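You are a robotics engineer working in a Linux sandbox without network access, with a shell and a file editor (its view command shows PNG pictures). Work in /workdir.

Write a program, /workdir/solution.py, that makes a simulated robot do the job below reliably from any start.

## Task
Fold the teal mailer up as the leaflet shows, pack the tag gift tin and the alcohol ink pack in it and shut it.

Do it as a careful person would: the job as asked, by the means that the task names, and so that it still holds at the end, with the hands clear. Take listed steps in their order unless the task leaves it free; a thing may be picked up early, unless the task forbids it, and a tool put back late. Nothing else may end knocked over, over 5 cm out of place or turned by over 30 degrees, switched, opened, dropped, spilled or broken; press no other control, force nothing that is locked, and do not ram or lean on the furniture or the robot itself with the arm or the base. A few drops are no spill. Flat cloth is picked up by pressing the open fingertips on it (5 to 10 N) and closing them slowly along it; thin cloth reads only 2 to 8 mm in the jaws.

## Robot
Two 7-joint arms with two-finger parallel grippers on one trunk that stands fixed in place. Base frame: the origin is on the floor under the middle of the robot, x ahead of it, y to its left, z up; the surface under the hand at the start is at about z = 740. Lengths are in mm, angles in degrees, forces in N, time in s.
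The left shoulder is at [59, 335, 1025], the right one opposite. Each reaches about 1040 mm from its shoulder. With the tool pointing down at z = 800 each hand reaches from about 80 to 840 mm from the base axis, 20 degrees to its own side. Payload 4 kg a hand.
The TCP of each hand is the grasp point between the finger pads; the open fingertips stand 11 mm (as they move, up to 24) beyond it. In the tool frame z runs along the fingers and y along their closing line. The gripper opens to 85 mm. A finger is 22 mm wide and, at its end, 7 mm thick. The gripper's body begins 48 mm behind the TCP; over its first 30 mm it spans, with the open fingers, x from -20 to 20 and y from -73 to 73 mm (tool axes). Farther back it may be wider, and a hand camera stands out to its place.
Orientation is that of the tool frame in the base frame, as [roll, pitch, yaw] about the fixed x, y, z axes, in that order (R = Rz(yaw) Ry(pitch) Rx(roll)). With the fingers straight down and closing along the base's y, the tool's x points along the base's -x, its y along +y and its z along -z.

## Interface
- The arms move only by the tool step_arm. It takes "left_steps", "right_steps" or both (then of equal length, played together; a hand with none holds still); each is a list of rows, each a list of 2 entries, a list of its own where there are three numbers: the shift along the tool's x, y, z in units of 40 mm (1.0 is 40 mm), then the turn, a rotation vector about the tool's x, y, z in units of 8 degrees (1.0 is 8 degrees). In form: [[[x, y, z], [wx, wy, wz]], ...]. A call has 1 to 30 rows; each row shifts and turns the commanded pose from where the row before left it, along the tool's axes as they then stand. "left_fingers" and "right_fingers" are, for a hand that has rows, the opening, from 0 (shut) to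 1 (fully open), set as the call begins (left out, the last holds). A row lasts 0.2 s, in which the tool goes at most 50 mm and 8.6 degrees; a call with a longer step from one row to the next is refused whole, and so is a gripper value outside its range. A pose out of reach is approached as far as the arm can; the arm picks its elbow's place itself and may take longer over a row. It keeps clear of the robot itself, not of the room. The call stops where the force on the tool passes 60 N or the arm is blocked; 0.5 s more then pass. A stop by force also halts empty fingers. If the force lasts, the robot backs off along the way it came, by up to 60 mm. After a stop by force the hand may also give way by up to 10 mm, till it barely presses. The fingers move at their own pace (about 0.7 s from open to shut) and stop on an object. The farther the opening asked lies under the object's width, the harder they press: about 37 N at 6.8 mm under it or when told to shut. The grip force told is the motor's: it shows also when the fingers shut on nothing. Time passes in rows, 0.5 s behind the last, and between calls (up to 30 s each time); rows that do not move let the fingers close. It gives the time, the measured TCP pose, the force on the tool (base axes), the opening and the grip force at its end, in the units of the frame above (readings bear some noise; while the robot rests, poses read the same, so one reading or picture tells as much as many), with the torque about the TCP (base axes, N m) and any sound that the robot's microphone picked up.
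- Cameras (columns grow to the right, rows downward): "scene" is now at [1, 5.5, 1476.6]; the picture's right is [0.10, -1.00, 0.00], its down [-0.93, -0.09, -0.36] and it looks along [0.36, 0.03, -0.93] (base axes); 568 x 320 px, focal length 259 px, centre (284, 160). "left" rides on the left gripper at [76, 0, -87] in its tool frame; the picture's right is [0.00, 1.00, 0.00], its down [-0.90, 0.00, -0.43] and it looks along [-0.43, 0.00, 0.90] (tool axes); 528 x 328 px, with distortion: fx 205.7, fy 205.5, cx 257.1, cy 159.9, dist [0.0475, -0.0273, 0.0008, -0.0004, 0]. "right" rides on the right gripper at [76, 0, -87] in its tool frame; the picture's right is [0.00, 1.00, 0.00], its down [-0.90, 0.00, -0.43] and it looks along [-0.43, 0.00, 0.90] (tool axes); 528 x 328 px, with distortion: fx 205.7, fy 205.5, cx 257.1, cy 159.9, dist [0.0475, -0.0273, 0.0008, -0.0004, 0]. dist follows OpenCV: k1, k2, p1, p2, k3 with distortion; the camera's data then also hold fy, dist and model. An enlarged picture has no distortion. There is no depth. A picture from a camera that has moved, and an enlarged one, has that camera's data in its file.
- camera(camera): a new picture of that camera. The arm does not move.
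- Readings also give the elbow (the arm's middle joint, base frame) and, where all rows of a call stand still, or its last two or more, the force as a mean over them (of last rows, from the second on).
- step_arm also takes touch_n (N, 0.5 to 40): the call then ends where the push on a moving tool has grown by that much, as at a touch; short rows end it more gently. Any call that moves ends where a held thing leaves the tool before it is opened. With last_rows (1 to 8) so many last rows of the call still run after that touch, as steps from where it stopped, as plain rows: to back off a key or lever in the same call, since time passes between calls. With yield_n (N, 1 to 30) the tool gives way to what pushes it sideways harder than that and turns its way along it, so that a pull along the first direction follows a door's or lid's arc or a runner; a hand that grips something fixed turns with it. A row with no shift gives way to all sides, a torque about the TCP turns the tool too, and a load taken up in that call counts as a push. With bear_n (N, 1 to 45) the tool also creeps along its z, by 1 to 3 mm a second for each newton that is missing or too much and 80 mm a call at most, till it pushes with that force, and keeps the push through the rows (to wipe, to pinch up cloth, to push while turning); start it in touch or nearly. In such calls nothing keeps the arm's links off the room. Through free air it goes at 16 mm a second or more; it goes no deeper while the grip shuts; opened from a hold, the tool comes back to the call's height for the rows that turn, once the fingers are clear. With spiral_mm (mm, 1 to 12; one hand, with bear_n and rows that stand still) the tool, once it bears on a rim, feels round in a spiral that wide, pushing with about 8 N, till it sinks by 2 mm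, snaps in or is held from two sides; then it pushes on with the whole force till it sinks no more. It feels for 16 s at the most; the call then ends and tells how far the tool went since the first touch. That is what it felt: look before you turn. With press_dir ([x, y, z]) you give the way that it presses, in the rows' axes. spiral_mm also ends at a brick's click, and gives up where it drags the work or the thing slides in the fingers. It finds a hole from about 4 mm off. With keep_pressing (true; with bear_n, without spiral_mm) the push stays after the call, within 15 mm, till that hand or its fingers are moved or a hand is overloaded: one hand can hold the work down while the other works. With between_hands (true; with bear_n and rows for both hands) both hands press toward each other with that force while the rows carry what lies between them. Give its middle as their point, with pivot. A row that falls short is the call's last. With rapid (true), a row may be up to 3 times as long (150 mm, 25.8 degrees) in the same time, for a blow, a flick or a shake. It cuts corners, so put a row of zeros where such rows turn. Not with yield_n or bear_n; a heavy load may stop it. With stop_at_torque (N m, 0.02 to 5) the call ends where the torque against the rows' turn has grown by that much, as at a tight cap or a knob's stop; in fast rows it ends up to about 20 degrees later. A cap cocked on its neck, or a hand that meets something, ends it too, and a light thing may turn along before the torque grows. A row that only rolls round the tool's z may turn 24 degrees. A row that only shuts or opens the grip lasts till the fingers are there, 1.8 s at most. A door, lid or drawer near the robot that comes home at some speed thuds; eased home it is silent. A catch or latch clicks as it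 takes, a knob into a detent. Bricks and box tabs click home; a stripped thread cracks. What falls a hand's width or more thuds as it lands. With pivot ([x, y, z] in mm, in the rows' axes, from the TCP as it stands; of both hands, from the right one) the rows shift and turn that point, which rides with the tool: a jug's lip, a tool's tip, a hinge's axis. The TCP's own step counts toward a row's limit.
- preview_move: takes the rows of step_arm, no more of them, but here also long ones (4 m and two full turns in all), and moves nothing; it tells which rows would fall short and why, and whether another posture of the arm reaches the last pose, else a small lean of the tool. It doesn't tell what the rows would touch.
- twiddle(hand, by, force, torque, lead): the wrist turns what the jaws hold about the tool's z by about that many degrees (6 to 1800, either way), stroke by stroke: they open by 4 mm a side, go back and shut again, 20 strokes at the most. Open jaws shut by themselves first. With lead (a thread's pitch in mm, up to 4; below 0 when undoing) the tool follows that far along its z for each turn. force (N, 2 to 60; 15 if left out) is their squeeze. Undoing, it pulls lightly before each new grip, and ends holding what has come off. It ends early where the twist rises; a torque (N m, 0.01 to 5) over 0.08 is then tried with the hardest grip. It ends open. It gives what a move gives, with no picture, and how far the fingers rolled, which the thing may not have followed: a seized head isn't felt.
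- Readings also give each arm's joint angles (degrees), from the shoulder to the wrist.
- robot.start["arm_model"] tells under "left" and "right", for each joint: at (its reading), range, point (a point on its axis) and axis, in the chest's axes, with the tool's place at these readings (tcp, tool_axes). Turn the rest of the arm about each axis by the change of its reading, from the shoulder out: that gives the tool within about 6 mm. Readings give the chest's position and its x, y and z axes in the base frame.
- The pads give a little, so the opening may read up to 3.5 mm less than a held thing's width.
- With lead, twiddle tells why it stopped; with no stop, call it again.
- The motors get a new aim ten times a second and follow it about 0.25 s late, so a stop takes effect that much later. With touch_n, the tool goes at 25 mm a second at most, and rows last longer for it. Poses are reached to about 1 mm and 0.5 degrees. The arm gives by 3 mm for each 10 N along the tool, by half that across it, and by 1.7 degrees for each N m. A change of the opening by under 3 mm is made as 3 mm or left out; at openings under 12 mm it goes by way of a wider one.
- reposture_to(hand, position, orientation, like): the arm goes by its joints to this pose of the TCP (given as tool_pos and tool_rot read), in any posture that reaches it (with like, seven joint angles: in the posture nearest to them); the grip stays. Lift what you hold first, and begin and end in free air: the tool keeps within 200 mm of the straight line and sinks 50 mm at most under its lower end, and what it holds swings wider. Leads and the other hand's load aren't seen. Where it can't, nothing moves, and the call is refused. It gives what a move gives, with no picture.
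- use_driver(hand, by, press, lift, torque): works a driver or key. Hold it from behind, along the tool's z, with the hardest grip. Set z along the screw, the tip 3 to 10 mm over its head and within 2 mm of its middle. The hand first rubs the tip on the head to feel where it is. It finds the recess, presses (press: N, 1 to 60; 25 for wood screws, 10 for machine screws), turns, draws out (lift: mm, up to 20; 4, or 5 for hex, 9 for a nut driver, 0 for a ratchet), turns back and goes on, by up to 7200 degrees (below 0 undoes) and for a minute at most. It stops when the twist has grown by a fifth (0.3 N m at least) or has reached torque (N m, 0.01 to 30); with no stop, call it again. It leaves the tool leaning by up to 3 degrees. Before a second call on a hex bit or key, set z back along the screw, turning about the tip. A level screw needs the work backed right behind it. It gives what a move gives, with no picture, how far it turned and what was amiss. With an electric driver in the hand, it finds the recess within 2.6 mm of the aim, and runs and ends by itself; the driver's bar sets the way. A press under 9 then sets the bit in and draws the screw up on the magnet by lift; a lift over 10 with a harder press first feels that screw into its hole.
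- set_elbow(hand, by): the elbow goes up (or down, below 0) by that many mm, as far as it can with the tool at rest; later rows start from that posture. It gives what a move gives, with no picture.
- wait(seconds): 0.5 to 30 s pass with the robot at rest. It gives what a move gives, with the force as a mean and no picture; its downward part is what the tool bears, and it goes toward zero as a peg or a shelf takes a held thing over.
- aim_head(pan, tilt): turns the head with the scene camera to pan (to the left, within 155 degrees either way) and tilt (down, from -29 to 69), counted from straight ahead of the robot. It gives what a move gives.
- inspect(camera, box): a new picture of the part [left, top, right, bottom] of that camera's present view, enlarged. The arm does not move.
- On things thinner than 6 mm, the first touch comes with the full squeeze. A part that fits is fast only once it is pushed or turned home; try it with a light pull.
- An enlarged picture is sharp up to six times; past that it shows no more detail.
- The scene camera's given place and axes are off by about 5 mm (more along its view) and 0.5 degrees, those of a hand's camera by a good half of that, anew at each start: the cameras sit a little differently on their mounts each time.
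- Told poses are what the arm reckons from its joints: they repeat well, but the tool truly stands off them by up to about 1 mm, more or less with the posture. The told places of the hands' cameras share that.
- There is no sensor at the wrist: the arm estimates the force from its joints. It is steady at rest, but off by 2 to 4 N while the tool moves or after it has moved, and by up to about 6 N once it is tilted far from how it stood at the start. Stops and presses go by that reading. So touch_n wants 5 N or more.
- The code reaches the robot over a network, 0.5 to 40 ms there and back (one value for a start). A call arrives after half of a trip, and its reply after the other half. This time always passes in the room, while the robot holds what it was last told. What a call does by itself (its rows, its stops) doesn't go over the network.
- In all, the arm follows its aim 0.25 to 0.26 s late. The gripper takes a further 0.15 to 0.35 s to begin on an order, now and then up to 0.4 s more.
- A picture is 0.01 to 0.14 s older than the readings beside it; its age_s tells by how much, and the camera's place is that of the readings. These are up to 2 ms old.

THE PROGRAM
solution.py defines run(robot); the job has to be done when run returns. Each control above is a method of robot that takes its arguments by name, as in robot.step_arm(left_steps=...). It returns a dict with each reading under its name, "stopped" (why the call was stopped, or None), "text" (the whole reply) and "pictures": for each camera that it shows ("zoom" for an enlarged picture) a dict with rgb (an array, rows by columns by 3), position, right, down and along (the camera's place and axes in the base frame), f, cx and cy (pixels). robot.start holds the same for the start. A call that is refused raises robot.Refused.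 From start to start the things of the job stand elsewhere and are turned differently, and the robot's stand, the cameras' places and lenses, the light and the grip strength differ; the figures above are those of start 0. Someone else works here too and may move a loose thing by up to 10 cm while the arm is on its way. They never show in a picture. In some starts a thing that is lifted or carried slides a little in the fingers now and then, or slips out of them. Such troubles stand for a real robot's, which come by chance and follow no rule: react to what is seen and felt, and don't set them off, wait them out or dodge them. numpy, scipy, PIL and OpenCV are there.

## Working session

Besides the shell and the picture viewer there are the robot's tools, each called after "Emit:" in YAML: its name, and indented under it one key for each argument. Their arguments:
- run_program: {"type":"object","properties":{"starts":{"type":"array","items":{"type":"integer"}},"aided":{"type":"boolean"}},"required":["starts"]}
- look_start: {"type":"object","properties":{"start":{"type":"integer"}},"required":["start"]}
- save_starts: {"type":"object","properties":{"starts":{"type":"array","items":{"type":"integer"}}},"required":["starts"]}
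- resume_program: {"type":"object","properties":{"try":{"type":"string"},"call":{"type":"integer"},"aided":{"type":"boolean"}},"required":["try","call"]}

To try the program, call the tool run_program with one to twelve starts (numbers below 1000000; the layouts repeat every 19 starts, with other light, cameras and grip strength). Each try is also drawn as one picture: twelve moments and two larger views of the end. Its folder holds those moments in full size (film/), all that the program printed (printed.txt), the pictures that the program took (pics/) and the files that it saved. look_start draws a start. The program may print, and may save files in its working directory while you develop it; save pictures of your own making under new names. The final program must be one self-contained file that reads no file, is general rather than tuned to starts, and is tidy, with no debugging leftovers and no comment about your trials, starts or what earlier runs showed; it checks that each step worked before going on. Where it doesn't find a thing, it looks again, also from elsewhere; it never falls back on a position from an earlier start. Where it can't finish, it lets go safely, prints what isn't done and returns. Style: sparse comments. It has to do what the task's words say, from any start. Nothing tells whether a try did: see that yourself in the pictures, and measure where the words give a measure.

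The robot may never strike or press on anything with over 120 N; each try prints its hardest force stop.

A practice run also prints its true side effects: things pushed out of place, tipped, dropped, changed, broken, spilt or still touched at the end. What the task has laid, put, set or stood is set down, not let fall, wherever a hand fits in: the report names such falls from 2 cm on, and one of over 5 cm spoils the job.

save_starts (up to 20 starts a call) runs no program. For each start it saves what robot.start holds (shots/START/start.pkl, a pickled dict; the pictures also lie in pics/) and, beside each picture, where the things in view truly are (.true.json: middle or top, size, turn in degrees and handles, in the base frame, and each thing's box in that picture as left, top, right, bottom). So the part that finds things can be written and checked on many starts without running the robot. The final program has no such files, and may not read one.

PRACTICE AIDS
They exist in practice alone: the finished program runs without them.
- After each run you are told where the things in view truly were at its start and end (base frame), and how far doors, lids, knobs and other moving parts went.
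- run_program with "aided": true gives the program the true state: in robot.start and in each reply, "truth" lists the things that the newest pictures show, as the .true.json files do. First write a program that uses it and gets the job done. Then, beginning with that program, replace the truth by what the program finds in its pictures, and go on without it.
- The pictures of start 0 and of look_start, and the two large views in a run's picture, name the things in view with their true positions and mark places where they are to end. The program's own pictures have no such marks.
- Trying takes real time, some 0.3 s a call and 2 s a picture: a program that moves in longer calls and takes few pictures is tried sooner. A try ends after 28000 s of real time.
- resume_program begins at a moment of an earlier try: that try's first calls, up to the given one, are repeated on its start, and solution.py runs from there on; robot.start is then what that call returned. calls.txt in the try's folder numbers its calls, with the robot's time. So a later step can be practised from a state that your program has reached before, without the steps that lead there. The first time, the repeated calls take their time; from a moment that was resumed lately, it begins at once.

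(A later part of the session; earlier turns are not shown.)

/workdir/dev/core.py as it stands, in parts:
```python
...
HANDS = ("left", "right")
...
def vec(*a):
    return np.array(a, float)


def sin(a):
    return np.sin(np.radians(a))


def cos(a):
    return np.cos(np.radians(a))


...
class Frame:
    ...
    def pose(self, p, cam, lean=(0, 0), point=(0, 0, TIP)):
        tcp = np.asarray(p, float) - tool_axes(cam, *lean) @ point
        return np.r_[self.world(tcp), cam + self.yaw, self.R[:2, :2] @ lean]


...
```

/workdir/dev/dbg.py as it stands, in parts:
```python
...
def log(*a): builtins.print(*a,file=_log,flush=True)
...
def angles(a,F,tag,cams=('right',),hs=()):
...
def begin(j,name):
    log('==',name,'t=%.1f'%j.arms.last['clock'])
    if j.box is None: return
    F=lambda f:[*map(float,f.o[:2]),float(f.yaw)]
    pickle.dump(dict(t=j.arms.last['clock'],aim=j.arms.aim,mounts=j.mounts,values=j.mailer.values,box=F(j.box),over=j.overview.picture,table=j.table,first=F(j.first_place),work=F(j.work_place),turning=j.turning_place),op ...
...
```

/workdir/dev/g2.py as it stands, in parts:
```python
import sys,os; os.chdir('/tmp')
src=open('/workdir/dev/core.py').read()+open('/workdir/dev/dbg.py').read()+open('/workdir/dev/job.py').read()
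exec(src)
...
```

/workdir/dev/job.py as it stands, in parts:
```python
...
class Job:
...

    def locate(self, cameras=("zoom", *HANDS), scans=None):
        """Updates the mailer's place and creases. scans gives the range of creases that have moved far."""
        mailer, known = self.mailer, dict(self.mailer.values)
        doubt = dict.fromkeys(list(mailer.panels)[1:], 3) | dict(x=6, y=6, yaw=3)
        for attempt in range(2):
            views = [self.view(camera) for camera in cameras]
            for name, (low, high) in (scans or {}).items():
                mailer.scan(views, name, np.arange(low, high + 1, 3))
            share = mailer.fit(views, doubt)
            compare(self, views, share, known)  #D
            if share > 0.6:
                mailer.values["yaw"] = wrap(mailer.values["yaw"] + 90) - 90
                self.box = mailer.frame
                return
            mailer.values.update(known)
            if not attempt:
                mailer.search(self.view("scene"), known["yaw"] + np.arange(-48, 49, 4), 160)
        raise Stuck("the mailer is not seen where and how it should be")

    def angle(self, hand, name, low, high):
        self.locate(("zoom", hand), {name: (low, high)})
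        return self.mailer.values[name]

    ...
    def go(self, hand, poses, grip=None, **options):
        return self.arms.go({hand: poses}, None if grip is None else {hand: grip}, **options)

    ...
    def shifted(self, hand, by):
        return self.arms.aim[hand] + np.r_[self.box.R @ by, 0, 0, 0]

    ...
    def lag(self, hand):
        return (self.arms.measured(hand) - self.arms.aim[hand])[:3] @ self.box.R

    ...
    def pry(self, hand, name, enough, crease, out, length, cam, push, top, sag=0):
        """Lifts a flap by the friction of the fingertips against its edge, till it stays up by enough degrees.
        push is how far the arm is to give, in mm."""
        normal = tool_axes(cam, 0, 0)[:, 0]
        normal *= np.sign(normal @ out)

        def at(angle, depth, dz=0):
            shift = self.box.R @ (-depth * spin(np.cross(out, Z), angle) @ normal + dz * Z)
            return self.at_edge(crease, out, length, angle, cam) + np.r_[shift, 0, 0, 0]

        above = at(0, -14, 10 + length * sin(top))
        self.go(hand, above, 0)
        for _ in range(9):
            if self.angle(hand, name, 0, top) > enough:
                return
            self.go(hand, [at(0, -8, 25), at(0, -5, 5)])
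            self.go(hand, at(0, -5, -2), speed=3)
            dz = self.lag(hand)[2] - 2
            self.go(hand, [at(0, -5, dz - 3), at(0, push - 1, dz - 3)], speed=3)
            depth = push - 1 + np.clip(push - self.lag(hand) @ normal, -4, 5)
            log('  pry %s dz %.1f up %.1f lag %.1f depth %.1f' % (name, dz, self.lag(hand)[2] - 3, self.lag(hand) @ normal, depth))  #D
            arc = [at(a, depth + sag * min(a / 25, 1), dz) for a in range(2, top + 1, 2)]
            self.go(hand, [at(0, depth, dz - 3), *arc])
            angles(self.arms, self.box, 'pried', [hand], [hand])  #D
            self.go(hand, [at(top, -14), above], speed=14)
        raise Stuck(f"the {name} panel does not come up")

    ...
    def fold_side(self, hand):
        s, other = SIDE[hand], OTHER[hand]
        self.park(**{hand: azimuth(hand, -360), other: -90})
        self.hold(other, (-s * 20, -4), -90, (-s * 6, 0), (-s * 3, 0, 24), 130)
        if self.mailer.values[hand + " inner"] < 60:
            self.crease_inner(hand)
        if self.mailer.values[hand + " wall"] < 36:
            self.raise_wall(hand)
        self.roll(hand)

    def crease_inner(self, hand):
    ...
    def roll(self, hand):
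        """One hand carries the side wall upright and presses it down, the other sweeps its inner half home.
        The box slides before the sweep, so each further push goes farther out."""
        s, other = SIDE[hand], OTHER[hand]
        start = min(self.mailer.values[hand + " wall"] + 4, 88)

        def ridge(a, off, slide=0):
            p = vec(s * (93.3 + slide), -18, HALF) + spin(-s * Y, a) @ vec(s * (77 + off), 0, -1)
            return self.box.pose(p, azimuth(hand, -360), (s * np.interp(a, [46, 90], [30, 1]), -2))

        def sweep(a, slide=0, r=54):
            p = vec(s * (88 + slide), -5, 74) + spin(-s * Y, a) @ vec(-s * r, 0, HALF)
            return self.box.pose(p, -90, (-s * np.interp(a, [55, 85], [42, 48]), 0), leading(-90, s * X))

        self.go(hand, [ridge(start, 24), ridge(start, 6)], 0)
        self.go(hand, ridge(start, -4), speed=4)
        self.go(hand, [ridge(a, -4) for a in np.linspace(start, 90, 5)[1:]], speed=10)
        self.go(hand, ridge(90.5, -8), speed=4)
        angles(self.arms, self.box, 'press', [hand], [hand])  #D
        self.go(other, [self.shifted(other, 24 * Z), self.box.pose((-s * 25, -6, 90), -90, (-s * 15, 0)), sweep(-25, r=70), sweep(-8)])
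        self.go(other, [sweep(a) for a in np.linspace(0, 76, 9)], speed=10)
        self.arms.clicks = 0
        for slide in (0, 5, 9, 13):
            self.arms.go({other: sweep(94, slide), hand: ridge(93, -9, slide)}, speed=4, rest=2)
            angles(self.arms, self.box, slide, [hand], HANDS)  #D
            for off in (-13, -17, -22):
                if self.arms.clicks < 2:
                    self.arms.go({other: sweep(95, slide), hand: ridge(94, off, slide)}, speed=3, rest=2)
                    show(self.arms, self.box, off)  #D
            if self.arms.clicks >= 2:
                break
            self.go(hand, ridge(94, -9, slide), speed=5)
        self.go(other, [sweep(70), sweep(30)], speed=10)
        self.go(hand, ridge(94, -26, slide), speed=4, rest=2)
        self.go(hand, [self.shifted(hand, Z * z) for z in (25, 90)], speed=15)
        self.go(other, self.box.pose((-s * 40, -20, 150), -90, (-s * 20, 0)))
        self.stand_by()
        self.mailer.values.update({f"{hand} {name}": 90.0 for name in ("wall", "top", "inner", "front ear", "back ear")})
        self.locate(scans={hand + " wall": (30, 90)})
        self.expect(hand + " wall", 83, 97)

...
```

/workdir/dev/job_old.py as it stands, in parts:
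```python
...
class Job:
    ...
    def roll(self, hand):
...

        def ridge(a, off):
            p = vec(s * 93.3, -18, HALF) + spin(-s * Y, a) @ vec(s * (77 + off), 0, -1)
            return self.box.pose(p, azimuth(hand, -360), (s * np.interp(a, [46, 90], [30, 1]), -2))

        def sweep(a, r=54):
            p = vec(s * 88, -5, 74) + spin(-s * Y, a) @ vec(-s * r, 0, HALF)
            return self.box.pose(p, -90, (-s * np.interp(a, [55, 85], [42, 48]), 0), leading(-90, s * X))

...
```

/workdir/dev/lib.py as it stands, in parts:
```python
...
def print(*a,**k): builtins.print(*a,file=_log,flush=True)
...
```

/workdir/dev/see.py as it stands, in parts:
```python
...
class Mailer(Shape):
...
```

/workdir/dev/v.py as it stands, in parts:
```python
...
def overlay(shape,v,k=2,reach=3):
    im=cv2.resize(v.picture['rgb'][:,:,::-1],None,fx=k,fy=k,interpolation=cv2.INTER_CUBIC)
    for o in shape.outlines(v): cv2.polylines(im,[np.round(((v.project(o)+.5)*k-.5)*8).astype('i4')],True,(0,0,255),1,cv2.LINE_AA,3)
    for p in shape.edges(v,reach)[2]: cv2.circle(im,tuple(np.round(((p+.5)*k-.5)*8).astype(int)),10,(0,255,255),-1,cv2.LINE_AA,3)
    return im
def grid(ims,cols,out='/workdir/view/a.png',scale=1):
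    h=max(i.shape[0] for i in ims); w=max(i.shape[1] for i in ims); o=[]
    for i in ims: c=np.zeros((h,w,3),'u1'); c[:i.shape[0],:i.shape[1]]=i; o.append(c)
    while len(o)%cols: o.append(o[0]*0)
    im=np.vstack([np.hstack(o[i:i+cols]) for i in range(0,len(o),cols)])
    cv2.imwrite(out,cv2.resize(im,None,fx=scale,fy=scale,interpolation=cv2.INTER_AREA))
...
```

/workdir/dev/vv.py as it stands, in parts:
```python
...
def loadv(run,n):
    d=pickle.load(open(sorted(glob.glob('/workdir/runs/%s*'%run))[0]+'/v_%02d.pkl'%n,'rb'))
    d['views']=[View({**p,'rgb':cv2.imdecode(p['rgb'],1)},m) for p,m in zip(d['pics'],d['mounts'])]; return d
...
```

```bash
cd /workdir; python3 - <<'E'
import sys; sys.path.insert(0,'dev'); from ed import ed
s=open('dev/job.py').read()
a=s.index('        self.go(hand, [ridge(start, 24)'); b=s.index('        self.go(hand, [self.shifted(hand, Z * z) for z in (25, 90)]')
s=s[:a]+'''        self.go(hand, [ridge(start, 24), ridge(start, 6)], 0)
        self.go(hand, ridge(start, -4), speed=4)
        grip = -4 - np.clip(3 - self.lag(hand) @ vec(s * cos(start), 0, sin(start)), 0, 4)
        log('  landed', self.lag(hand), grip)  #D
        self.go(hand, [ridge(a, grip) for a in np.linspace(start, 89.5, 5)], speed=10)
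        self.go(hand, ridge(90, -8), speed=4)
        angles(self.arms, self.box, 'press', [hand], [hand])  #D
        self.go(other, [self.shifted(other, 24 * Z), self.box.pose((-s * 25, -6, 90), -90, (-s * 15, 0)), sweep(-25, r=70), sweep(-8)])
        self.go(other, [sweep(a) for a in np.linspace(0, 76, 9)], speed=10)
        self.arms.go({other: sweep(92), hand: ridge(92, -10)}, speed=4)
        angles(self.arms, self.box, 92, [hand], HANDS)  #D
        self.arms.clicks = 0
        for home in np.arange(94, 108, 1.5):
            self.arms.go({other: sweep(home), hand: ridge(93, -15)}, speed=3, rest=2)
            angles(self.arms, self.box, home, [hand], HANDS)  #D
            if self.arms.clicks >= 2:
                break
        self.go(other, [sweep(70), sweep(30)], speed=10)
        self.go(hand, ridge(94, -26), speed=4, rest=2)
'''+s[b:]
open('dev/job.py','w').write(s)
ed('job','''+ 4, 88)''','''- 2, 88)''','''def ridge(a, off, slide=0):
            p = vec(s * (93.3 + slide), -18''','''def ridge(a, off):
            p = vec(s * 93.3, -18''','''def sweep(a, slide=0, r=54):
            p = vec(s * (88 + slide), -5''','''def sweep(a, r=54):
            p = vec(s * 88, -5''','''np.interp(a, [55, 85], [42, 48])''','''np.interp(a, [55, 85, 105], [42, 48, 52])''',
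'''        self.roll(hand)
''','''        begin(self, 'roll ' + hand)  #D
        self.roll(hand)
''')
E
dev/mk 075_start1 "right side" "left side"
```

```text
075_start1 t 413.1 call [['270', '413.1', 's', 'step_arm']]
```

Emit:
resume_program:
  try: "075_start1"
  call: 270
  aided: true

```text
start 1: the program ran to its end; ended at 1090 s after 421 calls; force stops 0; side effects: none; picture: runs/076_start1/film.png
truly, at the start (base frame, mm): teal mailer middle [476.0, -12.0, 741.0], turned -135.0 degrees; tag gift tin middle [508.0, 356.0, 748.0], turned 76.0 degrees; teal mailer inside top [478.0, -15.0, 743.0], turned -135.0 degrees; alcohol ink pack middle [485.0, -325.0, 754.0], turned -85.0 degrees; teal mailer right lid wing middle [527.0, -216.0, 741.0], turned to 0.0 degrees (shut 90.0, open 0.0); teal mailer right back ear middle [458.0, -157.0, 741.0], turned to 0.0 degrees (shut 90.0, open 0.0); teal mailer lid middle [603.0, -140.0, 741.0], turned to -0.0 degrees (shut 90.0, open 0.0); teal mailer back wall middle [540.0, -77.0, 741.0], turned to -0.0 degrees (shut 90.0, open 0.0); teal mailer right outer wall middle [385.0, -103.0, 741.0], turned to -0.0 degrees (shut 90.0, open 0.0); teal mailer tuck flap middle [664.0, -201.0, 741.0], turned to -0.0 degrees (shut 90.0, open 0.0); teal mailer right wall top middle [358.0, -130.0, 741.0], turned to 0.0 degrees (shut 90.0, open 0.0); teal mailer right inner wall middle [332.0, -156.0, 741.0], turned to 0.0 degrees (shut 90.0, open 0.0); teal mailer left front ear middle [494.0, 132.0, 741.0], turned to -0.0 degrees (shut 90.0, open 0.0); teal mailer left lid wing middle [679.0, -64.0, 741.0], turned to 0.0 degrees (shut 90.0, open 0.0); teal mailer left inner wall middle [619.0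, 131.0, 741.0], turned to 0.0 degrees (shut 90.0, open 0.0); teal mailer left wall top middle [593.0, 105.0, 741.0], turned to 0.0 degrees (shut 90.0, open 0.0)
truly, at the end (base frame, mm): teal mailer middle [473.0, -1.0, 741.0], turned -84.0 degrees; tag gift tin middle [509.0, 360.0, 748.0], turned 0.0 degrees; teal mailer inside top [477.0, -1.0, 743.0], turned -84.0 degrees; alcohol ink pack middle [488.0, -340.0, 754.0], turned 0.0 degrees; teal mailer left lid wing middle [521.0, 112.0, 865.0], turned to -0.1 degrees (shut 90.0, open 0.0); teal mailer right lid wing middle [543.0, -102.0, 865.0], turned to 0.6 degrees (shut 90.0, open 0.0); teal mailer right wall top middle [482.0, -91.0, 811.0], turned to 85.8 degrees (shut 90.0, open 0.0); teal mailer left inner wall middle [452.0, 199.0, 753.0], turned to 19.0 degrees (shut 90.0, open 0.0); teal mailer tuck flap middle [534.0, 5.0, 951.0], turned to 0.4 degrees (shut 90.0, open 0.0); teal mailer right outer wall middle [483.0, -94.0, 776.0], turned to 89.6 degrees (shut 90.0, open 0.0); teal mailer left wall top middle [456.0, 164.0, 742.0], turned to -0.8 degrees (shut 90.0, open 0.0); teal mailer right inner wall middle [482.0, -87.0, 777.0], turned to 93.5 degrees (shut 90.0, open 0.0); teal mailer left front ear middle [432.0, 87.0, 775.0], turned to 84.5 degrees (shut 90.0, open 0.0); teal mailer left back ear middle [495.0, 95.0, 775.0], turned to 83.0 degrees (shut 90.0, open 0.0); teal mailer left outer wall middle [460.0, 126.0, 742.0], turned to 0.4 degrees (shut 90.0, open 0.0); teal mailer lid middle [532.0, 5.0, 865.0], turned to -0.5 degrees (shut 90.0, open 0.0)
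truly, parts that move: teal mailer right lid wing turns from 90 (shut) to 0 (open) degrees: 0 at the start, 0 to 5.7 on the way, 0.6 at the end; teal mailer right back ear turns from 90 (shut) to 0 (open) degrees: 0 at the start, -34.2 to 144.7 on the way, 89.5 at the end; teal mailer lid turns from 90 (shut) to 0 (open) degrees: -0 at the start, -7.9 to 14 on the way, -0.5 at the end; teal mailer back wall turns from 90 (shut) to 0 (open) degrees: -0 at the start, -0 to 149.8 on the way, 89 at the end; teal mailer right outer wall turns from 90 (shut) to 0 (open) degrees: -0 at the start, -0.6 to 90.4 on the way, 89.6 at the end; teal mailer tuck flap turns from 90 (shut) to 0 (open) degrees: -0 at the start, -0 to 0.9 on the way, 0.4 at the end; teal mailer right wall top turns from 90 (shut) to 0 (open) degrees: 0 at the start, -0.3 to 89.5 on the way, 85.8 at the end; teal mailer right inner wall turns from 90 (shut) to 0 (open) degrees: 0 at the start, 0 to 154.3 on the way, 93.5 at the end
Not done: the left side (the left inner panel does not come up).
```

```bash
cd /workdir; dev/lg - | grep -vE "pry |pried|180 t|J (left|right)|set_elbow|reposture"
```

```text
#### 076_start1
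== the right side t=411.1
 V1 t=423 q0.96 (472 3 -87.2) err -0 0 -0.2 FW=82/89 BW=87/89 LFE=84/85 LBE=87/84 RFE=84/85 RBE=84/83
hold t=428.3 | l e[-0.6 2.9 10.5] F[-3. 1.7 20.8] w0.0 j41,110
 V2 t=430 q0.91 (472 3 -87.1) err 0 0 -0.1
 V3 t=442 q0.96 (472 4 -87.3) err -0 -0 -0.3 RIW=15/18
 V4 t=456 q0.91 (472 5 -87.5) err 0 1 -0.5 RWT=11/12 RIW=93/91
 V5 t=458 q0.90 (472 5 -87.4) err -0 1 -0.4
 V6 t=470 q0.94 (472 4 -87.5) err 0 0 -0.5 ROW=18/18
 V7 t=479 q0.92 (472 4 -87.4) err 0 0 0.6 ROW=47/47
== roll right t=479.0
 landed [3.7 1.1 2.8] -4.0
 >> press t=485.9 BW=85 RBE=90 RFE=90 RIW=100 ROW=90 RWT=16 M[0. -0.4 1.] y-87 t0 | r e[1. 1.2 6.4] F[2.5 -1.8 12.6]
 >> 92 t=495.4 RIW=125 RWT=48 M[3.1 1.4 1.] y-88 t0 | l e[-2.5 0.9 -0.5] F[-5.2 0.5 -1.3] | r e[0.5 2.4 6.9] F[0.7 -0.8 10.8]
 TEXT t=496.8 heard: click, click
 >> 94.0 t=496.8 BW=87 RIW=100 RWT=80 M[3.1 1.4 1.] y-88 t0 | l e[-0.2 0. 0.2] F[-1.7 -1. -0.1] | r e[-0.7 2.4 8.5] F[-0.5 -3.9 15.5]
 V8 t=514 q0.92 (473 0 -88.0) err 0 0 -0.0 RFE=90/90 RBE=90/90 ROW=90/90 RWT=90/88
== the left side t=514.3
 V9 t=527 q0.90 (473 1 -88.1) err 0 1 -0.1
hold t=532.0 | r e[-0. 3.8 11.3] F[2.6 -1.6 21.9] w0.0 j39,123
 V10 t=534 q0.79 (474 -0 -87.5) err 1 -0 0.5 FW=84/88
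 V11 t=546 q0.80 (474 -2 -87.1) err 1 -1 0.9 LIW=7/14
 V12 t=558 q0.81 (474 -2 -86.8) err 1 -0 1.2 LIW=11/16
 V13 t=571 q0.83 (474 -2 -86.8) err 1 -0 1.2
 V14 t=583 q0.77 (474 -2 -86.6) err 1 -0 0.4
 V15 t=595 q0.83 (474 -2 -86.5) err 1 -0 0.5
 V16 t=607 q0.81 (474 -2 -86.6) err 1 -0 0.4
 V17 t=619 q0.80 (474 -2 -86.4) err 1 -0 0.6
 V18 t=632 q0.79 (474 -2 -86.2) err 1 -0 0.8
STUCK the left inner panel does not come up
 V19 t=668 q0.88 (474 -2 -86.2) err 2 -0 0.8 LIW=15
hold t=673.8 | r e[1. 2.2 10.7] F[3.2 -3.7 21.6] w0.0 j40,124
 V20 t=676 q0.80 (473 -2 -85.9) err 0 -0 1.1 LIW=10/17
 V21 t=688 q0.75 (474 -2 -85.6) err 1 -0 0.4
 V22 t=700 q0.75 (474 -2 -85.5) err 1 -0 0.5
 V23 t=712 q0.82 (474 -2 -85.3) err 1 -0 0.7
 V24 t=725 q0.78 (474 -2 -85.2) err 1 -0 0.8
 V25 t=737 q0.81 (474 -2 -85.2) err 1 -0 0.8
 V26 t=749 q0.84 (474 -2 -85.0) err 1 -0 1.0 FW=88/89 LIW=9/18
 V27 t=761 q0.78 (474 -2 -85.0) err 1 -0 1.0
 V28 t=774 q0.85 (474 -2 -85.0) err 1 -0 1.0 RWT=91/87
STUCK the left inner panel does not come up
 V29 t=810 q0.91 (474 -2 -85.3) err 1 0 0.7 LWT=5
hold t=815.8 | r e[1.7 1.4 11.4] F[1.8 -2. 21.4] w0.0 j40,125
 V30 t=818 q0.81 (474 -2 -84.9) err 1 -0 1.1
 V31 t=830 q0.80 (474 -2 -84.7) err 1 0 1.3 LIW=6/18
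 V32 t=842 q0.76 (474 -2 -84.7) err 1 -1 0.3 LWT=4/-0
 V33 t=855 q0.81 (474 -2 -84.6) err 1 -1 0.4
 V34 t=868 q0.82 (474 -2 -84.5) err 1 -1 0.5
 V35 t=880 q0.83 (474 -2 -84.4) err 1 -1 0.6
 V36 t=892 q0.81 (474 -2 -84.2) err 1 -1 0.8
 V37 t=905 q0.81 (474 -2 -84.2) err 0 -1 0.8
 V38 t=917 q0.84 (474 -2 -84.0) err 0 -1 1.0
STUCK the left inner panel does not come up
 V39 t=955 q0.92 (474 -1 -84.4) err 1 1 0.6
hold t=960.8 | r e[1.3 3.1 12.1] F[3.7 -3.3 21.9] w0.0 j40,126
 V40 t=963 q0.83 (474 -2 -84.0) err 1 -1 1.0 LWT=6/-1 LIW=5/18
 V41 t=975 q0.82 (474 -2 -83.9) err 1 -1 1.1
 V42 t=988 q0.80 (474 -2 -83.8) err 1 -1 1.2
 V43 t=1002 q0.83 (474 -2 -83.7) err 0 -1 0.3
 V44 t=1014 q0.80 (475 -1 -83.7) err 1 -0 0.3
 V45 t=1027 q0.84 (475 -1 -83.6) err 1 -0 0.4 RWT=92/86
 V46 t=1039 q0.80 (475 -1 -83.5) err 1 -0 0.5
 V47 t=1052 q0.82 (475 -1 -83.4) err 1 -0 0.6
 V48 t=1064 q0.81 (475 -1 -83.4) err 1 -0 0.6
STUCK the left inner panel does not come up
Not done: the left side (the left inner panel does not come up).
```

```bash
cd /workdir; cat > /tmp/a.py <<'E'
import sys; sys.argv=['x']
exec(open('/workdir/dev/vv.py').read())
ims=[]
for n in (11,31):
    d=loadv('076',n); M=Mailer(); M.values.update(d['values'])
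    for v in d['views']:
        im=overlay(M,v,1.5 if v.size[1]<600 else 1); s=min(790/im.shape[1],490/im.shape[0]); ims.append(cv2.resize(im,None,fx=s,fy=s,interpolation=cv2.INTER_AREA))
    v=d['views'][1]; cls=np.zeros((*v.size,3),'u1'); cls[v.wood]=(200,150,50); cls[v.teal]=(0,200,200)
    ims.append(cv2.resize(np.hstack([cls[130:260,180:340],np.clip(v.picture['rgb'][130:260,180:340]*2.,0,255).astype('u1')]),(790,321),interpolation=cv2.INTER_NEAREST))
    print(v.picture['rgb'][165:200:2,230])
grid(ims,3,scale=.7)
E
python3 /tmp/a.py | head -20; cat dev/v.py
```

```text
[[139  98  57]
 [139 102  60]
 [131  95  54]
 [117  82  47]
 [110  78  45]
 [100  68  39]
 [ 94  67  40]
 [ 83  56  33]
 [ 77  52  26]
 [ 67  45  21]
 [106  96  76]
 [ 77 103  91]
 [ 52  98  87]
 [ 53  96  85]
 [ 54  97  89]
 [ 57  98  87]
 [ 61  97  87]
 [ 60  93  81]]
[[125  89  54]
 [117  84  48]
import sys,os,json,pickle,glob,time
exec(open('/workdir/dev/core.py').read()+open('/workdir/dev/see.py').read())
np.set_printoptions(precision=2,suppress=True,linewidth=200)
def loadpic(p):
    d=json.load(open(p[:-4]+'.json')); d={k:(np.array(v) if isinstance(v,list) else v) for k,v in d.items()}
    d['rgb']=cv2.imread(p)[:,:,::-1].copy(); return d
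def true(i):
    t={}
    for c in ('scene','left','right'):
        d=json.load(open('/workdir/shots/%d/pics/000_%s.true.json'%(i,c))); d=d if isinstance(d,list) else d['things']
        t.update({x['name']:x for x in d})
    return t
def overlay(shape,v,k=2,reach=3):
    im=cv2.resize(v.picture['rgb'][:,:,::-1],None,fx=k,fy=k,interpolation=cv2.INTER_CUBIC)
    for o in shape.outlines(v): cv2.polylines(im,[np.round(((v.project(o)+.5)*k-.5)*8).astype('i4')],True,(0,0,255),1,cv2.LINE_AA,3)
    for p in shape.edges(v,reach)[2]: cv2.circle(im,tuple(np.round(((p+.5)*k-.5)*8).astype(int)),10,(0,255,255),-1,cv2.LINE_AA,3)
    return im
def grid(ims,cols,out='/workdir/view/a.png',scale=1):
    h=max(i.shape[0] for i in ims); w=max(i.shape[1] for i in ims); o=[]
    for i in ims: c=np.zeros((h,w,3),'u1'); c[:i.shape[0],:i.shape[1]]=i; o.append(c)
    while len(o)%cols: o.append(o[0]*0)
    im=np.vstack([np.hstack(o[i:i+cols]) for i in range(0,len(o),cols)])
    cv2.imwrite(out,cv2.resize(im,None,fx=scale,fy=scale,interpolation=cv2.INTER_AREA))
def classes(v):
    im=np.zeros(v.size+(3,),'u1'); im[v.wood]=(60,140,200); im[v.teal]=(160,160,0); return im
```

View /workdir/view/a.png

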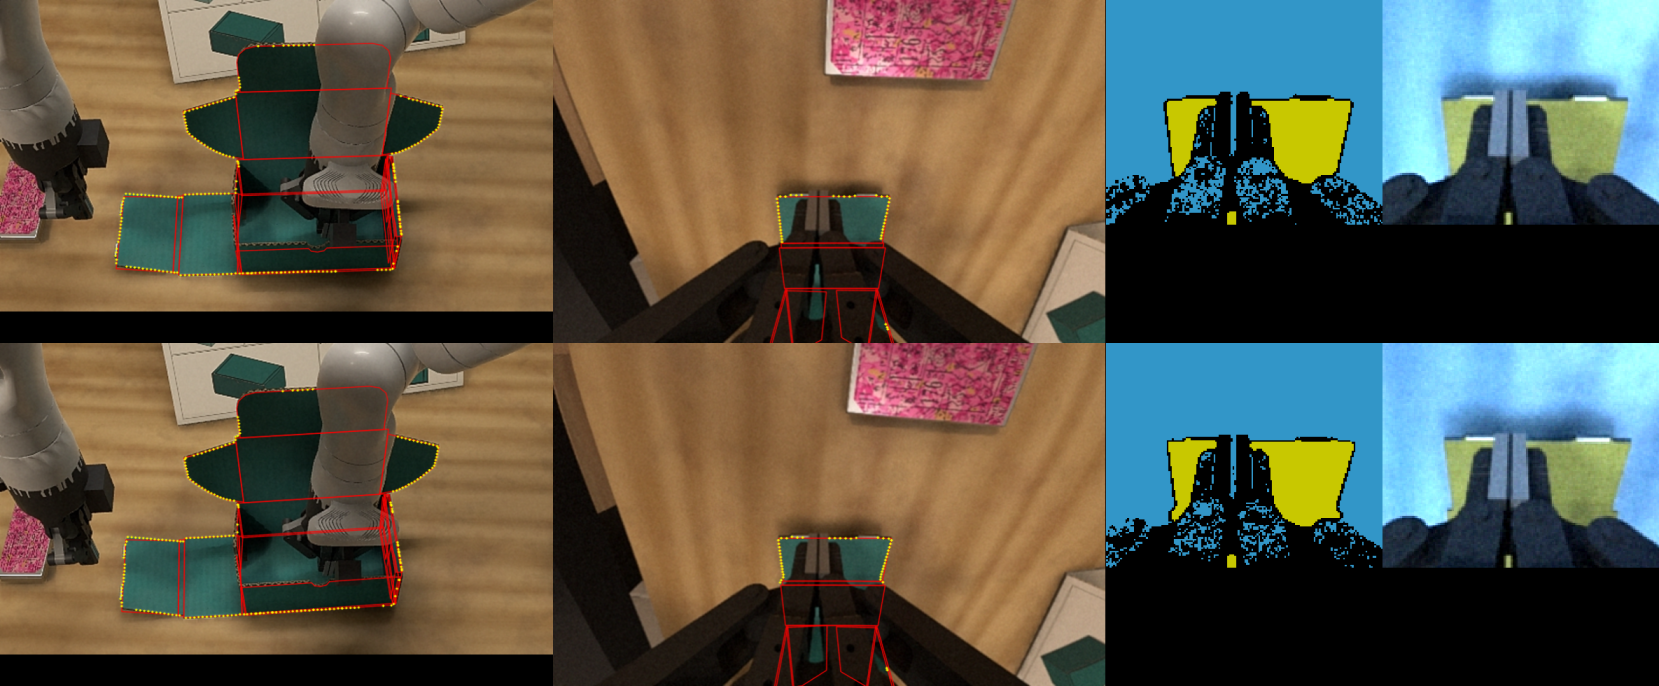

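```bash
cd /workdir; python3 - <<'E'
import sys; sys.path.insert(0,'dev'); from ed import ed
ed('job','''    def locate(self, cameras=("zoom", *HANDS), scans=None):''','''    def locate(self, cameras=("zoom", *HANDS), scans={}):''',
'''        doubt = dict.fromkeys(list(mailer.panels)[1:], 3) | dict(x=6, y=6, yaw=3)
''','''        loose = [name for name in mailer.panels if name in scans or not name.endswith(("base", "wall", "top", "inner"))]
        doubt = dict.fromkeys(loose, 3) | dict(x=6, y=6, yaw=3)
''','''(scans or {}).items()''','''scans.items()''')
s=open('dev/job.py').read()
a=s.index('        self.arms.go({other: sweep(92)'); b=s.index('        self.go(other, [sweep(70), sweep(30)]')
print(s[a:b])
E
dev/mk 075_start7 "right side" "left side"; dev/mk 075_start5 "right side" "left side";  dev/mk 075_start7 "right side" "left side"
```

```text
        self.arms.go({other: sweep(92), hand: ridge(92, -10)}, speed=4)
        angles(self.arms, self.box, 92, [hand], HANDS)  #D
        self.arms.clicks = 0
        for home in np.arange(94, 108, 1.5):
            self.arms.go({other: sweep(home), hand: ridge(93, -15)}, speed=3, rest=2)
            angles(self.arms, self.box, home, [hand], HANDS)  #D
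            if self.arms.clicks >= 2:
                break

075_start7 t 358.7 call [['229', '358.7', 's', 'step_arm']]
075_start5 t 423.0 call [['282', '423.0', 's', 'step_arm']]
075_start7 t 358.7 call [['229', '358.7', 's', 'step_arm']]
```

```bash
cd /workdir; sed -i 's/other: sweep(92), hand/other: sweep(85), hand/; s/np.arange(94, 108, 1.5)/np.arange(86, 108, 1.5)/' solution.py
```

```text
(no output)
```

Emit:
resume_program:
  try: "075_start7"
  call: 229
  aided: true

```text
start 7: the program ran to its end; ended at 591 s after 180 calls; force stops 0; side effects: none; picture: runs/077_start7/film.png
truly, at the start (base frame, mm): teal mailer middle [414.0, -1.0, 741.0], turned -135.0 degrees; tag gift tin middle [366.0, 387.0, 748.0], turned 106.0 degrees; teal mailer inside top [417.0, -4.0, 743.0], turned -135.0 degrees; alcohol ink pack middle [348.0, -377.0, 754.0], turned 85.0 degrees; teal mailer left front ear middle [431.0, 144.0, 741.0], turned to -0.0 degrees (shut 90.0, open 0.0); teal mailer left inner wall middle [557.0, 143.0, 741.0], turned to 0.0 degrees (shut 90.0, open 0.0); teal mailer right back ear middle [397.0, -146.0, 741.0], turned to 0.0 degrees (shut 90.0, open 0.0); teal mailer left wall top middle [531.0, 117.0, 741.0], turned to 0.0 degrees (shut 90.0, open 0.0); teal mailer right lid wing middle [467.0, -205.0, 741.0], turned to 0.0 degrees (shut 90.0, open 0.0); teal mailer back wall middle [479.0, -65.0, 741.0], turned to -0.0 degrees (shut 90.0, open 0.0); teal mailer left outer wall middle [504.0, 90.0, 741.0], turned to -0.0 degrees (shut 90.0, open 0.0); teal mailer lid middle [542.0, -128.0, 741.0], turned to -0.0 degrees (shut 90.0, open 0.0); teal mailer right outer wall middle [324.0, -92.0, 741.0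], turned to -0.0 degrees (shut 90.0, open 0.0); teal mailer right wall top middle [297.0, -119.0, 741.0], turned to 0.0 degrees (shut 90.0, open 0.0); teal mailer right inner wall middle [271.0, -146.0, 741.0], turned to 0.0 degrees (shut 90.0, open 0.0); teal mailer tuck flap middle [603.0, -188.0, 741.0], turned to -0.0 degrees (shut 90.0, open 0.0)
truly, at the end (base frame, mm): teal mailer middle [479.0, 8.0, 741.0], turned -88.0 degrees; tag gift tin middle [366.0, 387.0, 748.0], turned 106.0 degrees; teal mailer inside top [483.0, 8.0, 743.0], turned -88.0 degrees; alcohol ink pack middle [348.0, -377.0, 754.0], turned 85.0 degrees; teal mailer left lid wing middle [534.0, 117.0, 865.0], turned to -0.0 degrees (shut 90.0, open 0.0); teal mailer right lid wing middle [542.0, -98.0, 865.0], turned to 0.9 degrees (shut 90.0, open 0.0); teal mailer left wall top middle [475.0, 98.0, 811.0], turned to 89.2 degrees (shut 90.0, open 0.0); teal mailer right wall top middle [482.0, -83.0, 811.0], turned to 88.3 degrees (shut 90.0, open 0.0); teal mailer tuck flap middle [541.0, 10.0, 951.0], turned to 0.2 degrees (shut 90.0, open 0.0); teal mailer left outer wall middle [475.0, 101.0, 776.0], turned to 89.6 degrees (shut 90.0, open 0.0); teal mailer left inner wall middle [476.0, 94.0, 777.0], turned to 90.2 degrees (shut 90.0, open 0.0); teal mailer left back ear middle [507.0, 99.0, 775.0], turned to 89.5 degrees (shut 90.0, open 0.0); teal mailer right outer wall middle [482.0, -86.0, 776.0], turned to 89.6 degrees (shut 90.0, open 0.0); teal mailer right inner wall middle [482.0, -79.0, 777.0], turned to 91.1 degrees (shut 90.0, open 0.0); teal mailer right back ear middle [514.0, -81.0, 775.0], turned to 89.5 degrees (shut 90.0, open 0.0); teal mailer lid middle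 [538.0, 10.0, 865.0], turned to -0.5 degrees (shut 90.0, open 0.0)
truly, parts that move: teal mailer left front ear turns from 90 (shut) to 0 (open) degrees: -0 at the start, -44.3 to 147.7 on the way, 89.5 at the end; teal mailer left inner wall turns from 90 (shut) to 0 (open) degrees: 0 at the start, 0 to 154.3 on the way, 90.2 at the end; teal mailer right back ear turns from 90 (shut) to 0 (open) degrees: 0 at the start, -35.2 to 144.8 on the way, 89.5 at the end; teal mailer left wall top turns from 90 (shut) to 0 (open) degrees: 0 at the start, -0.6 to 90.1 on the way, 89.2 at the end; teal mailer right lid wing turns from 90 (shut) to 0 (open) degrees: 0 at the start, 0 to 6.1 on the way, 0.9 at the end; teal mailer back wall turns from 90 (shut) to 0 (open) degrees: -0 at the start, -0 to 150 on the way, 88.9 at the end; teal mailer left outer wall turns from 90 (shut) to 0 (open) degrees: -0 at the start, -3.1 to 90.5 on the way, 89.6 at the end; teal mailer lid turns from 90 (shut) to 0 (open) degrees: -0 at the start, -8.5 to 13.8 on the way, -0.5 at the end
```

```bash
cd /workdir; dev/lg - | grep -vE "pry |pried|180 t|J (left|right)|set_elbow|reposture" | head -80
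```

```text
#### 077_start7
== the right side t=361.2
 V1 t=373 q0.87 (472 1 -88.9) err 1 -2 0.1 FW=83/90 BW=88/89 LFE=84/85 LBE=86/83 RFE=84/85 RBE=85/84
hold t=378.8 | l e[-0.1 2.3 11.8] F[-3.7 -2.3 20.6] w0.0 j42,111
 V2 t=381 q0.89 (473 1 -89.0) err 2 -1 0.0
 V3 t=393 q0.91 (473 1 -89.0) err 2 -1 0.0 RIW=16/17
 V4 t=406 q0.82 (473 1 -89.1) err 1 -1 -0.1 RWT=10/12 RIW=94/91
 V5 t=408 q0.86 (473 2 -89.2) err 1 0 -0.2
 V6 t=419 q0.90 (473 1 -89.2) err 1 -1 -0.2 ROW=19/20
 V7 t=429 q0.84 (473 1 -89.1) err 1 -1 -0.1 ROW=47/46
== roll right t=428.7
 landed [3.6 0.2 2.8] -4.0
 >> press t=435.4 BW=85 FW=88 RBE=90 RFE=90 RIW=100 ROW=90 RWT=17 M[-1. -1.4 1.] y-89 t0 | r e[0. 0.8 7.4] F[3. -3.6 14.4]
 >> 92 t=445.2 RIW=127 RWT=44 M[-0. -0.4 1.] y-89 t0 | l e[-2. 0.9 -1.] F[-3. 0.1 -2.9] | r e[0.2 1.4 7.9] F[3. -3.6 14.9]
 >> 86.0 t=446.6 RIW=105 RWT=70 M[-0. -0.4 1.] y-89 t0 | l e[-0.6 0.8 0.2] F[0.8 0.7 -1.5] | r e[-1. 1.6 10.5] F[4.2 -5.6 19.5]
 >> 87.5 t=447.8 M[-0. -0.4 1.] y-89 t0 | l e[-1.2 0.7 0.4] F[-1.7 0.6 0.5] | r e[-0.9 1.6 10.6] F[4.3 -5.6 19.6]
 >> 89.0 t=448.9 M[-0. -0.4 1.] y-89 t0 | l e[-2.4 0.7 0.4] F[-4. -0.6 -1.5] | r e[-0.9 1.6 10.6] F[4.3 -5.6 19.7]
 >> 90.5 t=450.1 M[-0. -0.4 1.] y-89 t0 | l e[-3.1 1.2 0.3] F[-6.9 -0.6 -0.7] | r e[-0.6 1.7 10.6] F[4.7 -5.8 19.4]
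 >> 92.0 t=451.3 M[-0. -0.4 1.] y-89 t0 | l e[-4.1 1.2 0.3] F[-7.2 -1.5 0.3] | r e[-0.5 1.7 10.6] F[5. -5.7 19.3]
 >> 93.5 t=452.5 M[-0. -0.4 1.] y-89 t0 | l e[-4.7 0.9 0.2] F[-8.3 -1.1 -0.5] | r e[-0.1 1.7 10.8] F[5.4 -5.7 19.6]
 >> 95.0 t=453.7 RIW=108 M[-0. -0.4 1.] y-89 t0 | l e[-4.7 1. 0.2] F[-8.5 -1.6 -0.9] | r e[0.1 1.8 10.8] F[5.8 -5.3 19.6]
 >> 96.5 t=454.9 M[-0. -0.4 1.] y-89 t0 | l e[-4.8 1.3 0.2] F[-10.1 -2.1 0.2] | r e[0.2 1.9 10.8] F[6. -5.2 19.7]
 TEXT t=456.1 heard: click, click
 >> 98.0 t=456.1 RIW=97 RWT=83 M[2. 0.6 1.] y-90 t0 | l e[-3.7 1.8 -0.1] F[-7.5 -0.1 1.] | r e[0.1 2.7 9.5] F[5.3 -3.4 16.1]
 V8 t=473 q0.95 (475 -2 -89.7) err 1 -1 0.3 RFE=90/90 RBE=90/90 ROW=89/90 RWT=90/89 RIW=90/91
== the left side t=473.2
 V9 t=486 q0.91 (475 -2 -89.8) err 1 -1 0.2
hold t=492.1 | r e[0.8 4.5 11.7] F[6.7 -3.1 22.1] w0.0 j39,122
 V10 t=494 q0.81 (477 -2 -89.4) err 3 -1 0.6 FW=84/88
 V11 t=506 q0.81 (476 -2 -89.5) err 2 -1 0.5 LIW=13/18
 V12 t=520 q0.79 (476 -2 -89.5) err 2 -1 0.5 LWT=10/12 LIW=92/91
 V13 t=521 q0.69 (477 -2 -89.7) err 3 -1 0.3
 V14 t=533 q0.71 (477 -2 -89.6) err 3 -1 0.4 LOW=17/20
 V15 t=542 q0.77 (477 -2 -89.6) err 3 -1 0.4 LOW=49/48
== roll left t=542.3
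 landed [-2.5 0.1 3.6] -4.0
 >> press t=548.8 LBE=90 LFE=90 LIW=100 LOW=90 LWT=16 M[-1. -2.6 1.] y-90 t0 | l e[0.9 0.6 6.9] F[-0.5 -2.6 10.3]
 >> 92 t=554.8 LIW=130 LWT=38 M[-2. -2.5 1.] y-90 t0 | l e[0.5 1.1 7.8] F[-1. -2.7 12.5] | r e[3. 1.6 -0.2] F[6.8 -2.7 -1.7]
 >> 86.0 t=556.2 LIW=101 LWT=72 M[-2. -2.5 1.] y-90 t0 | l e[2. 1.1 10.1] F[0.5 -3.2 17.6] | r e[0.9 0.7 1.1] F[2.9 -3.4 0.7]
 >> 87.5 t=557.4 M[-1.9 -1.5 1.] y-90 t0 | l e[1.6 1.1 10.1] F[0.1 -2.9 18.2] | r e[1.9 0.7 1.] F[6.2 -1.7 -1.2]
 >> 89.0 t=558.6 M[-1.9 -1.5 1.] y-90 t0 | l e[1.2 1.4 9.9] F[-0.3 -2.9 18.2] | r e[2.8 0.7 1.2] F[7.8 -2. -0.7]
 >> 90.5 t=559.8 M[-1.9 -1.5 1.] y-90 t0 | l e[1. 1.4 9.9] F[-0.7 -2.6 18.] | r e[3.8 0.9 0.9] F[9.5 -2.9 -0.7]
 >> 92.0 t=561.0 M[-1.9 -1.5 1.] y-90 t0 | l e[0.9 1.5 9.9] F[-1. -2.5 18.1] | r e[4.8 0.9 0.9] F[11.9 -3. -0.1]
 >> 93.5 t=562.2 M[-2.9 -1.5 1.] y-90 t0 | l e[0.6 2.1 10.] F[-2.3 -2. 16.6] | r e[4.9 1.6 1.8] F[11.4 -2.8 0.4]
 >> 95.0 t=563.4 M[-2.9 -1.5 1.] y-90 t0 | l e[0.6 2.1 10.] F[-2.3 -1.9 16.5] | r e[6. 1.6 1.7] F[13.3 -2.4 1.7]
 >> 96.5 t=564.6 M[-3.9 -0.5 1.] y-90 t0 | l e[0.1 2.3 10.] F[-3. -1.6 16.7] | r e[6.4 1.7 1.7] F[15.3 -2.2 2.3]
 >> 98.0 t=565.7 M[-4.9 0.5 1.] y-89 t0 | l e[-1. 2.6 10.1] F[-2.9 -2.1 18.1] | r e[6.7 1.9 1.4] F[15.8 -1.8 1.8]
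 >> 99.5 t=566.9 LIW=104 LWT=70 M[-5.9 0.5 1.] y-89 t0 | l e[-1.4 2.9 10.2] F[-4. -1.6 19.1] | r e[6.3 2.3 1.4] F[14.5 -2.3 0.4]
 >> 101.0 t=568.1 LIW=106 M[-6.9 0.5 1.] y-89 t0 | l e[-1.3 2.9 10.3] F[-4.6 -1.3 18.8] | r e[6.6 2.5 1.7] F[14.8 -2.5 2.3]
 NEAR t=568.1 hands 1 mm at row 0/3
 >> 102.5 t=569.3 M[-6.9 0.5 1.] y-89 t0 | l e[-1.4 2.9 10.3] F[-4.7 -1.2 18.9] | r e[7.6 2.6 1.5] F[16.6 -2.7 2.8]
 NEAR t=569.3 hands 0 mm at row 0/3
 >> 104.0 t=570.5 LIW=109 M[-7.9 1.5 1.] y-89 t0 | l e[-1.7 3.1 10.3] F[-5.3 -1.9 18.8] | r e[6.2 2.8 1.7] F[13.4 -1.5 0.2]
 NEAR t=570.5 hands 1 mm at row 0/3
 >> 105.5 t=571.7 M[-7.9 1.5 1.] y-89 t0 | l e[-1.7 3.1 10.3] F[-5.3 -1.7 19.3] | r e[7.3 2.8 1.4] F[14.8 -2.1 1.4]
 TEXT t=572.9 heard: click, click
 >> 107.0 t=572.9 LIW=100 LWT=80 M[-9.9 2.5 1.] y-88 t0 | l e[-2.1 3.4 9.2] F[-4.8 0.5 16.4] | r e[5.5 2.8 1.4] F[11.9 -2.7 -0.5]
 V16 t=591 q0.94 (480 6 -87.6) err 1 -2 0.4 LFE=90/90 LBE=90/90 LOW=89/90 LWT=90/89
== end t=591.3
```

```bash
cd /workdir; python3 - <<'E'
import sys; sys.path.insert(0,'dev'); from ed import ed
s=open('dev/job.py').read()
a=s.index('        self.arms.go({other: sweep(92)'); b=s.index('        self.go(other, [sweep(70), sweep(30)]')
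s=s[:a]+'''        self.arms.clicks = 0
        for home in range(93, 106, 3):
            self.arms.go({other: sweep(home), hand: ridge(92, -9.5)}, speed=4)
            angles(self.arms, self.box, home, [hand], HANDS)  #D
            self.arms.go({other: sweep(home + 2), hand: ridge(93, -16)}, speed=3, rest=2)
            angles(self.arms, self.box, home + 2, [hand], HANDS)  #D
            if self.arms.clicks >= 2:
                break
            self.go(hand, ridge(93, -8), speed=5)
'''+s[b:]
open('dev/job.py','w').write(s)
ed('job','''        The box slides before the sweep, so each further push goes farther out."""''','''        The box may slide before the sweep, which therefore goes on till both tabs click."""''',
'''        for _ in range(9):
            if self.angle(hand, name, 0, top) > enough:''','''        for attempt in range(8):
            if self.angle(hand, name, 0, top) > enough * (1 - attempt / 14):''')
E
dev/mk; dev/lg 075 "V[0-9]+ .*(BW|FW)=|pry (back|front)|== |room|item|spot|grip|down|pinch|table" | grep -vE "LID=[0-9]+/-1|LFE=8" | awk '/####/{n++} n==1||n==4' | head -120
```

```text
#### 075_start0
== finding the blank t=0.0
 table 252.0 772.0 [-604. 720.] places [450. 0.] [420. 0. 740.] [470. 0. 740.]
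== clearing the table t=8.0
 room for alcohol ink pack 0.0
 item alcohol ink pack [506.1 -289.5] 54 err [0.1 -0.5] -0
 grip 54.0 34.5
 spot [516. -340. 740.] -360.0 -306.06249674013566
 grip 54.0 34.9
down 1 t=22.0 | r e[-0.3 -0.1 -0.] F[-0.5 -1.1 1.4] w54.0 j34,1
down -2 t=23.1 | r e[-0.1 0.7 2.5] F[-0.8 -2. 4.8] w54.0 j34,1
 room for tag gift tin 0.0
 item tag gift tin [483.9 301.] 8 err [-1.1 -0.] 1
 grip 56.9 36.0
 spot [488. 340. 740.] -180.0 -172.22457316162806
 grip 56.9 36.5
down 1 t=40.6 | l e[-0.4 0.2 0.5] F[0.3 1.9 -2.] w56.9 j35,152
down -2 t=41.7 | l e[-0.4 0.4 2.5] F[0.2 0.9 3.6] w56.9 j35,152
== turning the blank t=48.7
== the back wall t=64.9
 pry back dz -0.2 up 0.2 lag 5.8 depth 2.2
 pry back dz -0.1 up 0.2 lag 5.8 depth 2.2
 V9 t=102 q0.96 (415 -1 -90.0) err 0 0 0.0 BW=5/6
 V10 t=106 q0.93 (416 -1 -90.5) err 1 -0 0.5 BW=26/25 LID=7/8
 V13 t=146 q0.96 (414 2 -90.3) err -1 1 -0.3 BW=89 LBE=-19/-18 RBE=-18/-18
== moving the blank t=145.9
 V16 t=160 q0.97 (468 1 -89.6) err -1 0 0.4 BW=84
== the front wall t=159.5
 V18 t=171 q0.91 (467 1 -89.6) err -2 1 0.4 BW=79/79 LID=-0/1
 pry front dz 0.0 up -0.4 lag 4.4 depth 9.6
 pry front dz -0.2 up 0.0 lag 4.5 depth 9.5
 pry front dz -0.4 up 0.3 lag 4.4 depth 9.6
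 V21 t=202 q0.93 (470 0 -88.0) err -3 0 -0.0 FW=15/13
 V22 t=229 q0.93 (467 3 -88.1) err -1 0 -0.1 FW=87 LFE=-15/-15 RFE=-14/-15
== the right ears t=229.4
 pinch right back ear 2.9
 pinch right front ear 2.9
 V24 t=303 q0.96 (467 3 -88.4) err -1 0 0.6 BW=87 RFE=84/86 RBE=87/83
== the left ears t=302.9
 pinch left back ear 3.2
 pinch left front ear 3.2
== the right side t=381.8
 V34 t=502 q0.93 (468 -15 -89.6) err -1 1 0.4 FW=83 RFE=90/90 ROW=89/90 RWT=90/95 RIW=90/86
== the left side t=501.9
 V35 t=514 q0.90 (468 -15 -89.7) err -1 1 0.3 FW=83/88
 V41 t=569 q0.81 (469 -16 -89.1) err 0 -0 -0.1 FW=87/88 LOW=47/47
 V43 t=641 q0.82 (465 -1 -87.6) err -0 0 0.4 FW=85/90 LOW=31
== packing the alcohol ink pack t=693.9
 item alcohol ink pack [517.1 -337.9] 0 err [1.1 2.1] 0
 grip 54.0 35.3
 grip 54.0 34.2
down 4 t=709.7 | r e[-0.3 -0.3 0.7] F[0.4 -1.3 -0.5] w54.0 j50,117
down 1 t=710.8 | r e[-0.5 0.1 3.4] F[0.1 -1.6 3.] w54.0 j50,117
== packing the tag gift tin t=721.6
 item tag gift tin [488.3 340.1] -0 err [-0.7 0.1] -0
 grip 56.9 35.8
 grip 56.9 36.6
down 32 t=742.6 | l e[-0.2 1.9 3.9] F[1.2 0.1 2.4] w56.9 j41,44
== the wings t=750.2
 pinch left wing 2.9
 pinch right wing 2.9
 pinch left wing 2.9
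 pinch right wing 2.9
== shutting the lid t=799.7
 V50 t=837 q0.91 (472 5 -90.7) err -0 1 0.3 BW=91/91 LID=90/92 TF=90/88
== end t=836.7
#### 075_start3
== finding the blank t=0.0
 table 252.0 748.0 [-608. 720.] places [450. 0.] [420. 0. 740.] [470. 0. 740.]
== clearing the table t=8.5
 room for alcohol ink pack 15.566862
 room for tag gift tin 19.25
== turning the blank t=11.3
== the back wall t=27.2
 pry back dz 0.0 up 0.0 lag 6.5 depth 1.5
 pry back dz -0.1 up 0.2 lag 6.2 depth 1.8
 V9 t=63 q0.97 (415 8 -91.5) err -0 0 0.5 BW=6/7
 V10 t=68 q0.96 (414 8 -92.1) err -0 0 -0.1 BW=26/25 LID=8/8
 V13 t=111 q0.96 (412 11 -92.5) err -0 1 -0.5 BW=89 LBE=-18/-18 RBE=-19/-18
== moving the blank t=110.6
 V16 t=125 q0.97 (467 2 -89.7) err -1 1 0.3 BW=84
== the front wall t=125.0
 V18 t=136 q0.93 (467 2 -89.7) err -1 1 0.3 BW=79/79
 pry front dz -0.2 up 0.1 lag 5.0 depth 9.0
 pry front dz -0.2 up 0.0 lag 5.3 depth 8.7
 pry front dz -0.3 up 0.3 lag 5.2 depth 8.8
 pry front dz -0.3 up 0.1 lag 5.4 depth 8.6
 pry front dz -0.1 up -0.1 lag 5.2 depth 8.8
 pry front dz -0.3 up 0.1 lag 5.1 depth 8.9
 V24 t=203 q0.92 (474 1 -86.6) err -2 1 0.4 FW=11/12
 pry front dz -0.2 up 0.0 lag 4.1 depth 9.9
 V25 t=214 q0.88 (475 1 -86.5) err -1 1 0.5 FW=18/19
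 V26 t=248 q0.91 (471 4 -86.4) err -0 1 -0.4 FW=88 LFE=-20/-21 RFE=-19/-21
== the right ears t=248.0
 pinch right back ear 2.8
 pinch right front ear 2.8
 V28 t=325 q0.94 (471 5 -86.5) err -0 1 -0.5 BW=87 RFE=84/86 RBE=89/83
== the left ears t=325.0
 pinch left back ear 3.2
 pinch left front ear 3.2
== the right side t=409.0
== the left side t=591.7
== packing the alcohol ink pack t=794.8
 item alcohol ink pack [511.8 -337.] 25 err [-1.2 1.] -0
 grip 54.5 27.3
 grip 54.5 27.3
down 4 t=812.4 | r e[0.9 1.1 1.7] F[0.9 -1.5 1.] w54.5 j54,119
down 1 t=813.6 | r e[0.8 1.2 4.5] F[1.9 -2.9 6.8] w54.5 j54,119
== packing the tag gift tin t=823.9
 item tag gift tin [423.3 365.1] 111 err [-0.7 1.1] 0
 grip 56.8 28.6
 grip 56.8 28.3
down 32 t=839.8 | l e[-0.8 0.2 2.5] F[0.6 0.7 0.4] w56.8 j47,42
== the wings t=847.1
 pinch left wing 2.8
 pinch right wing 2.8
 pinch left wing 3.2
 pinch right wing 3.2
== shutting the lid t=897.7
== end t=934.3
```

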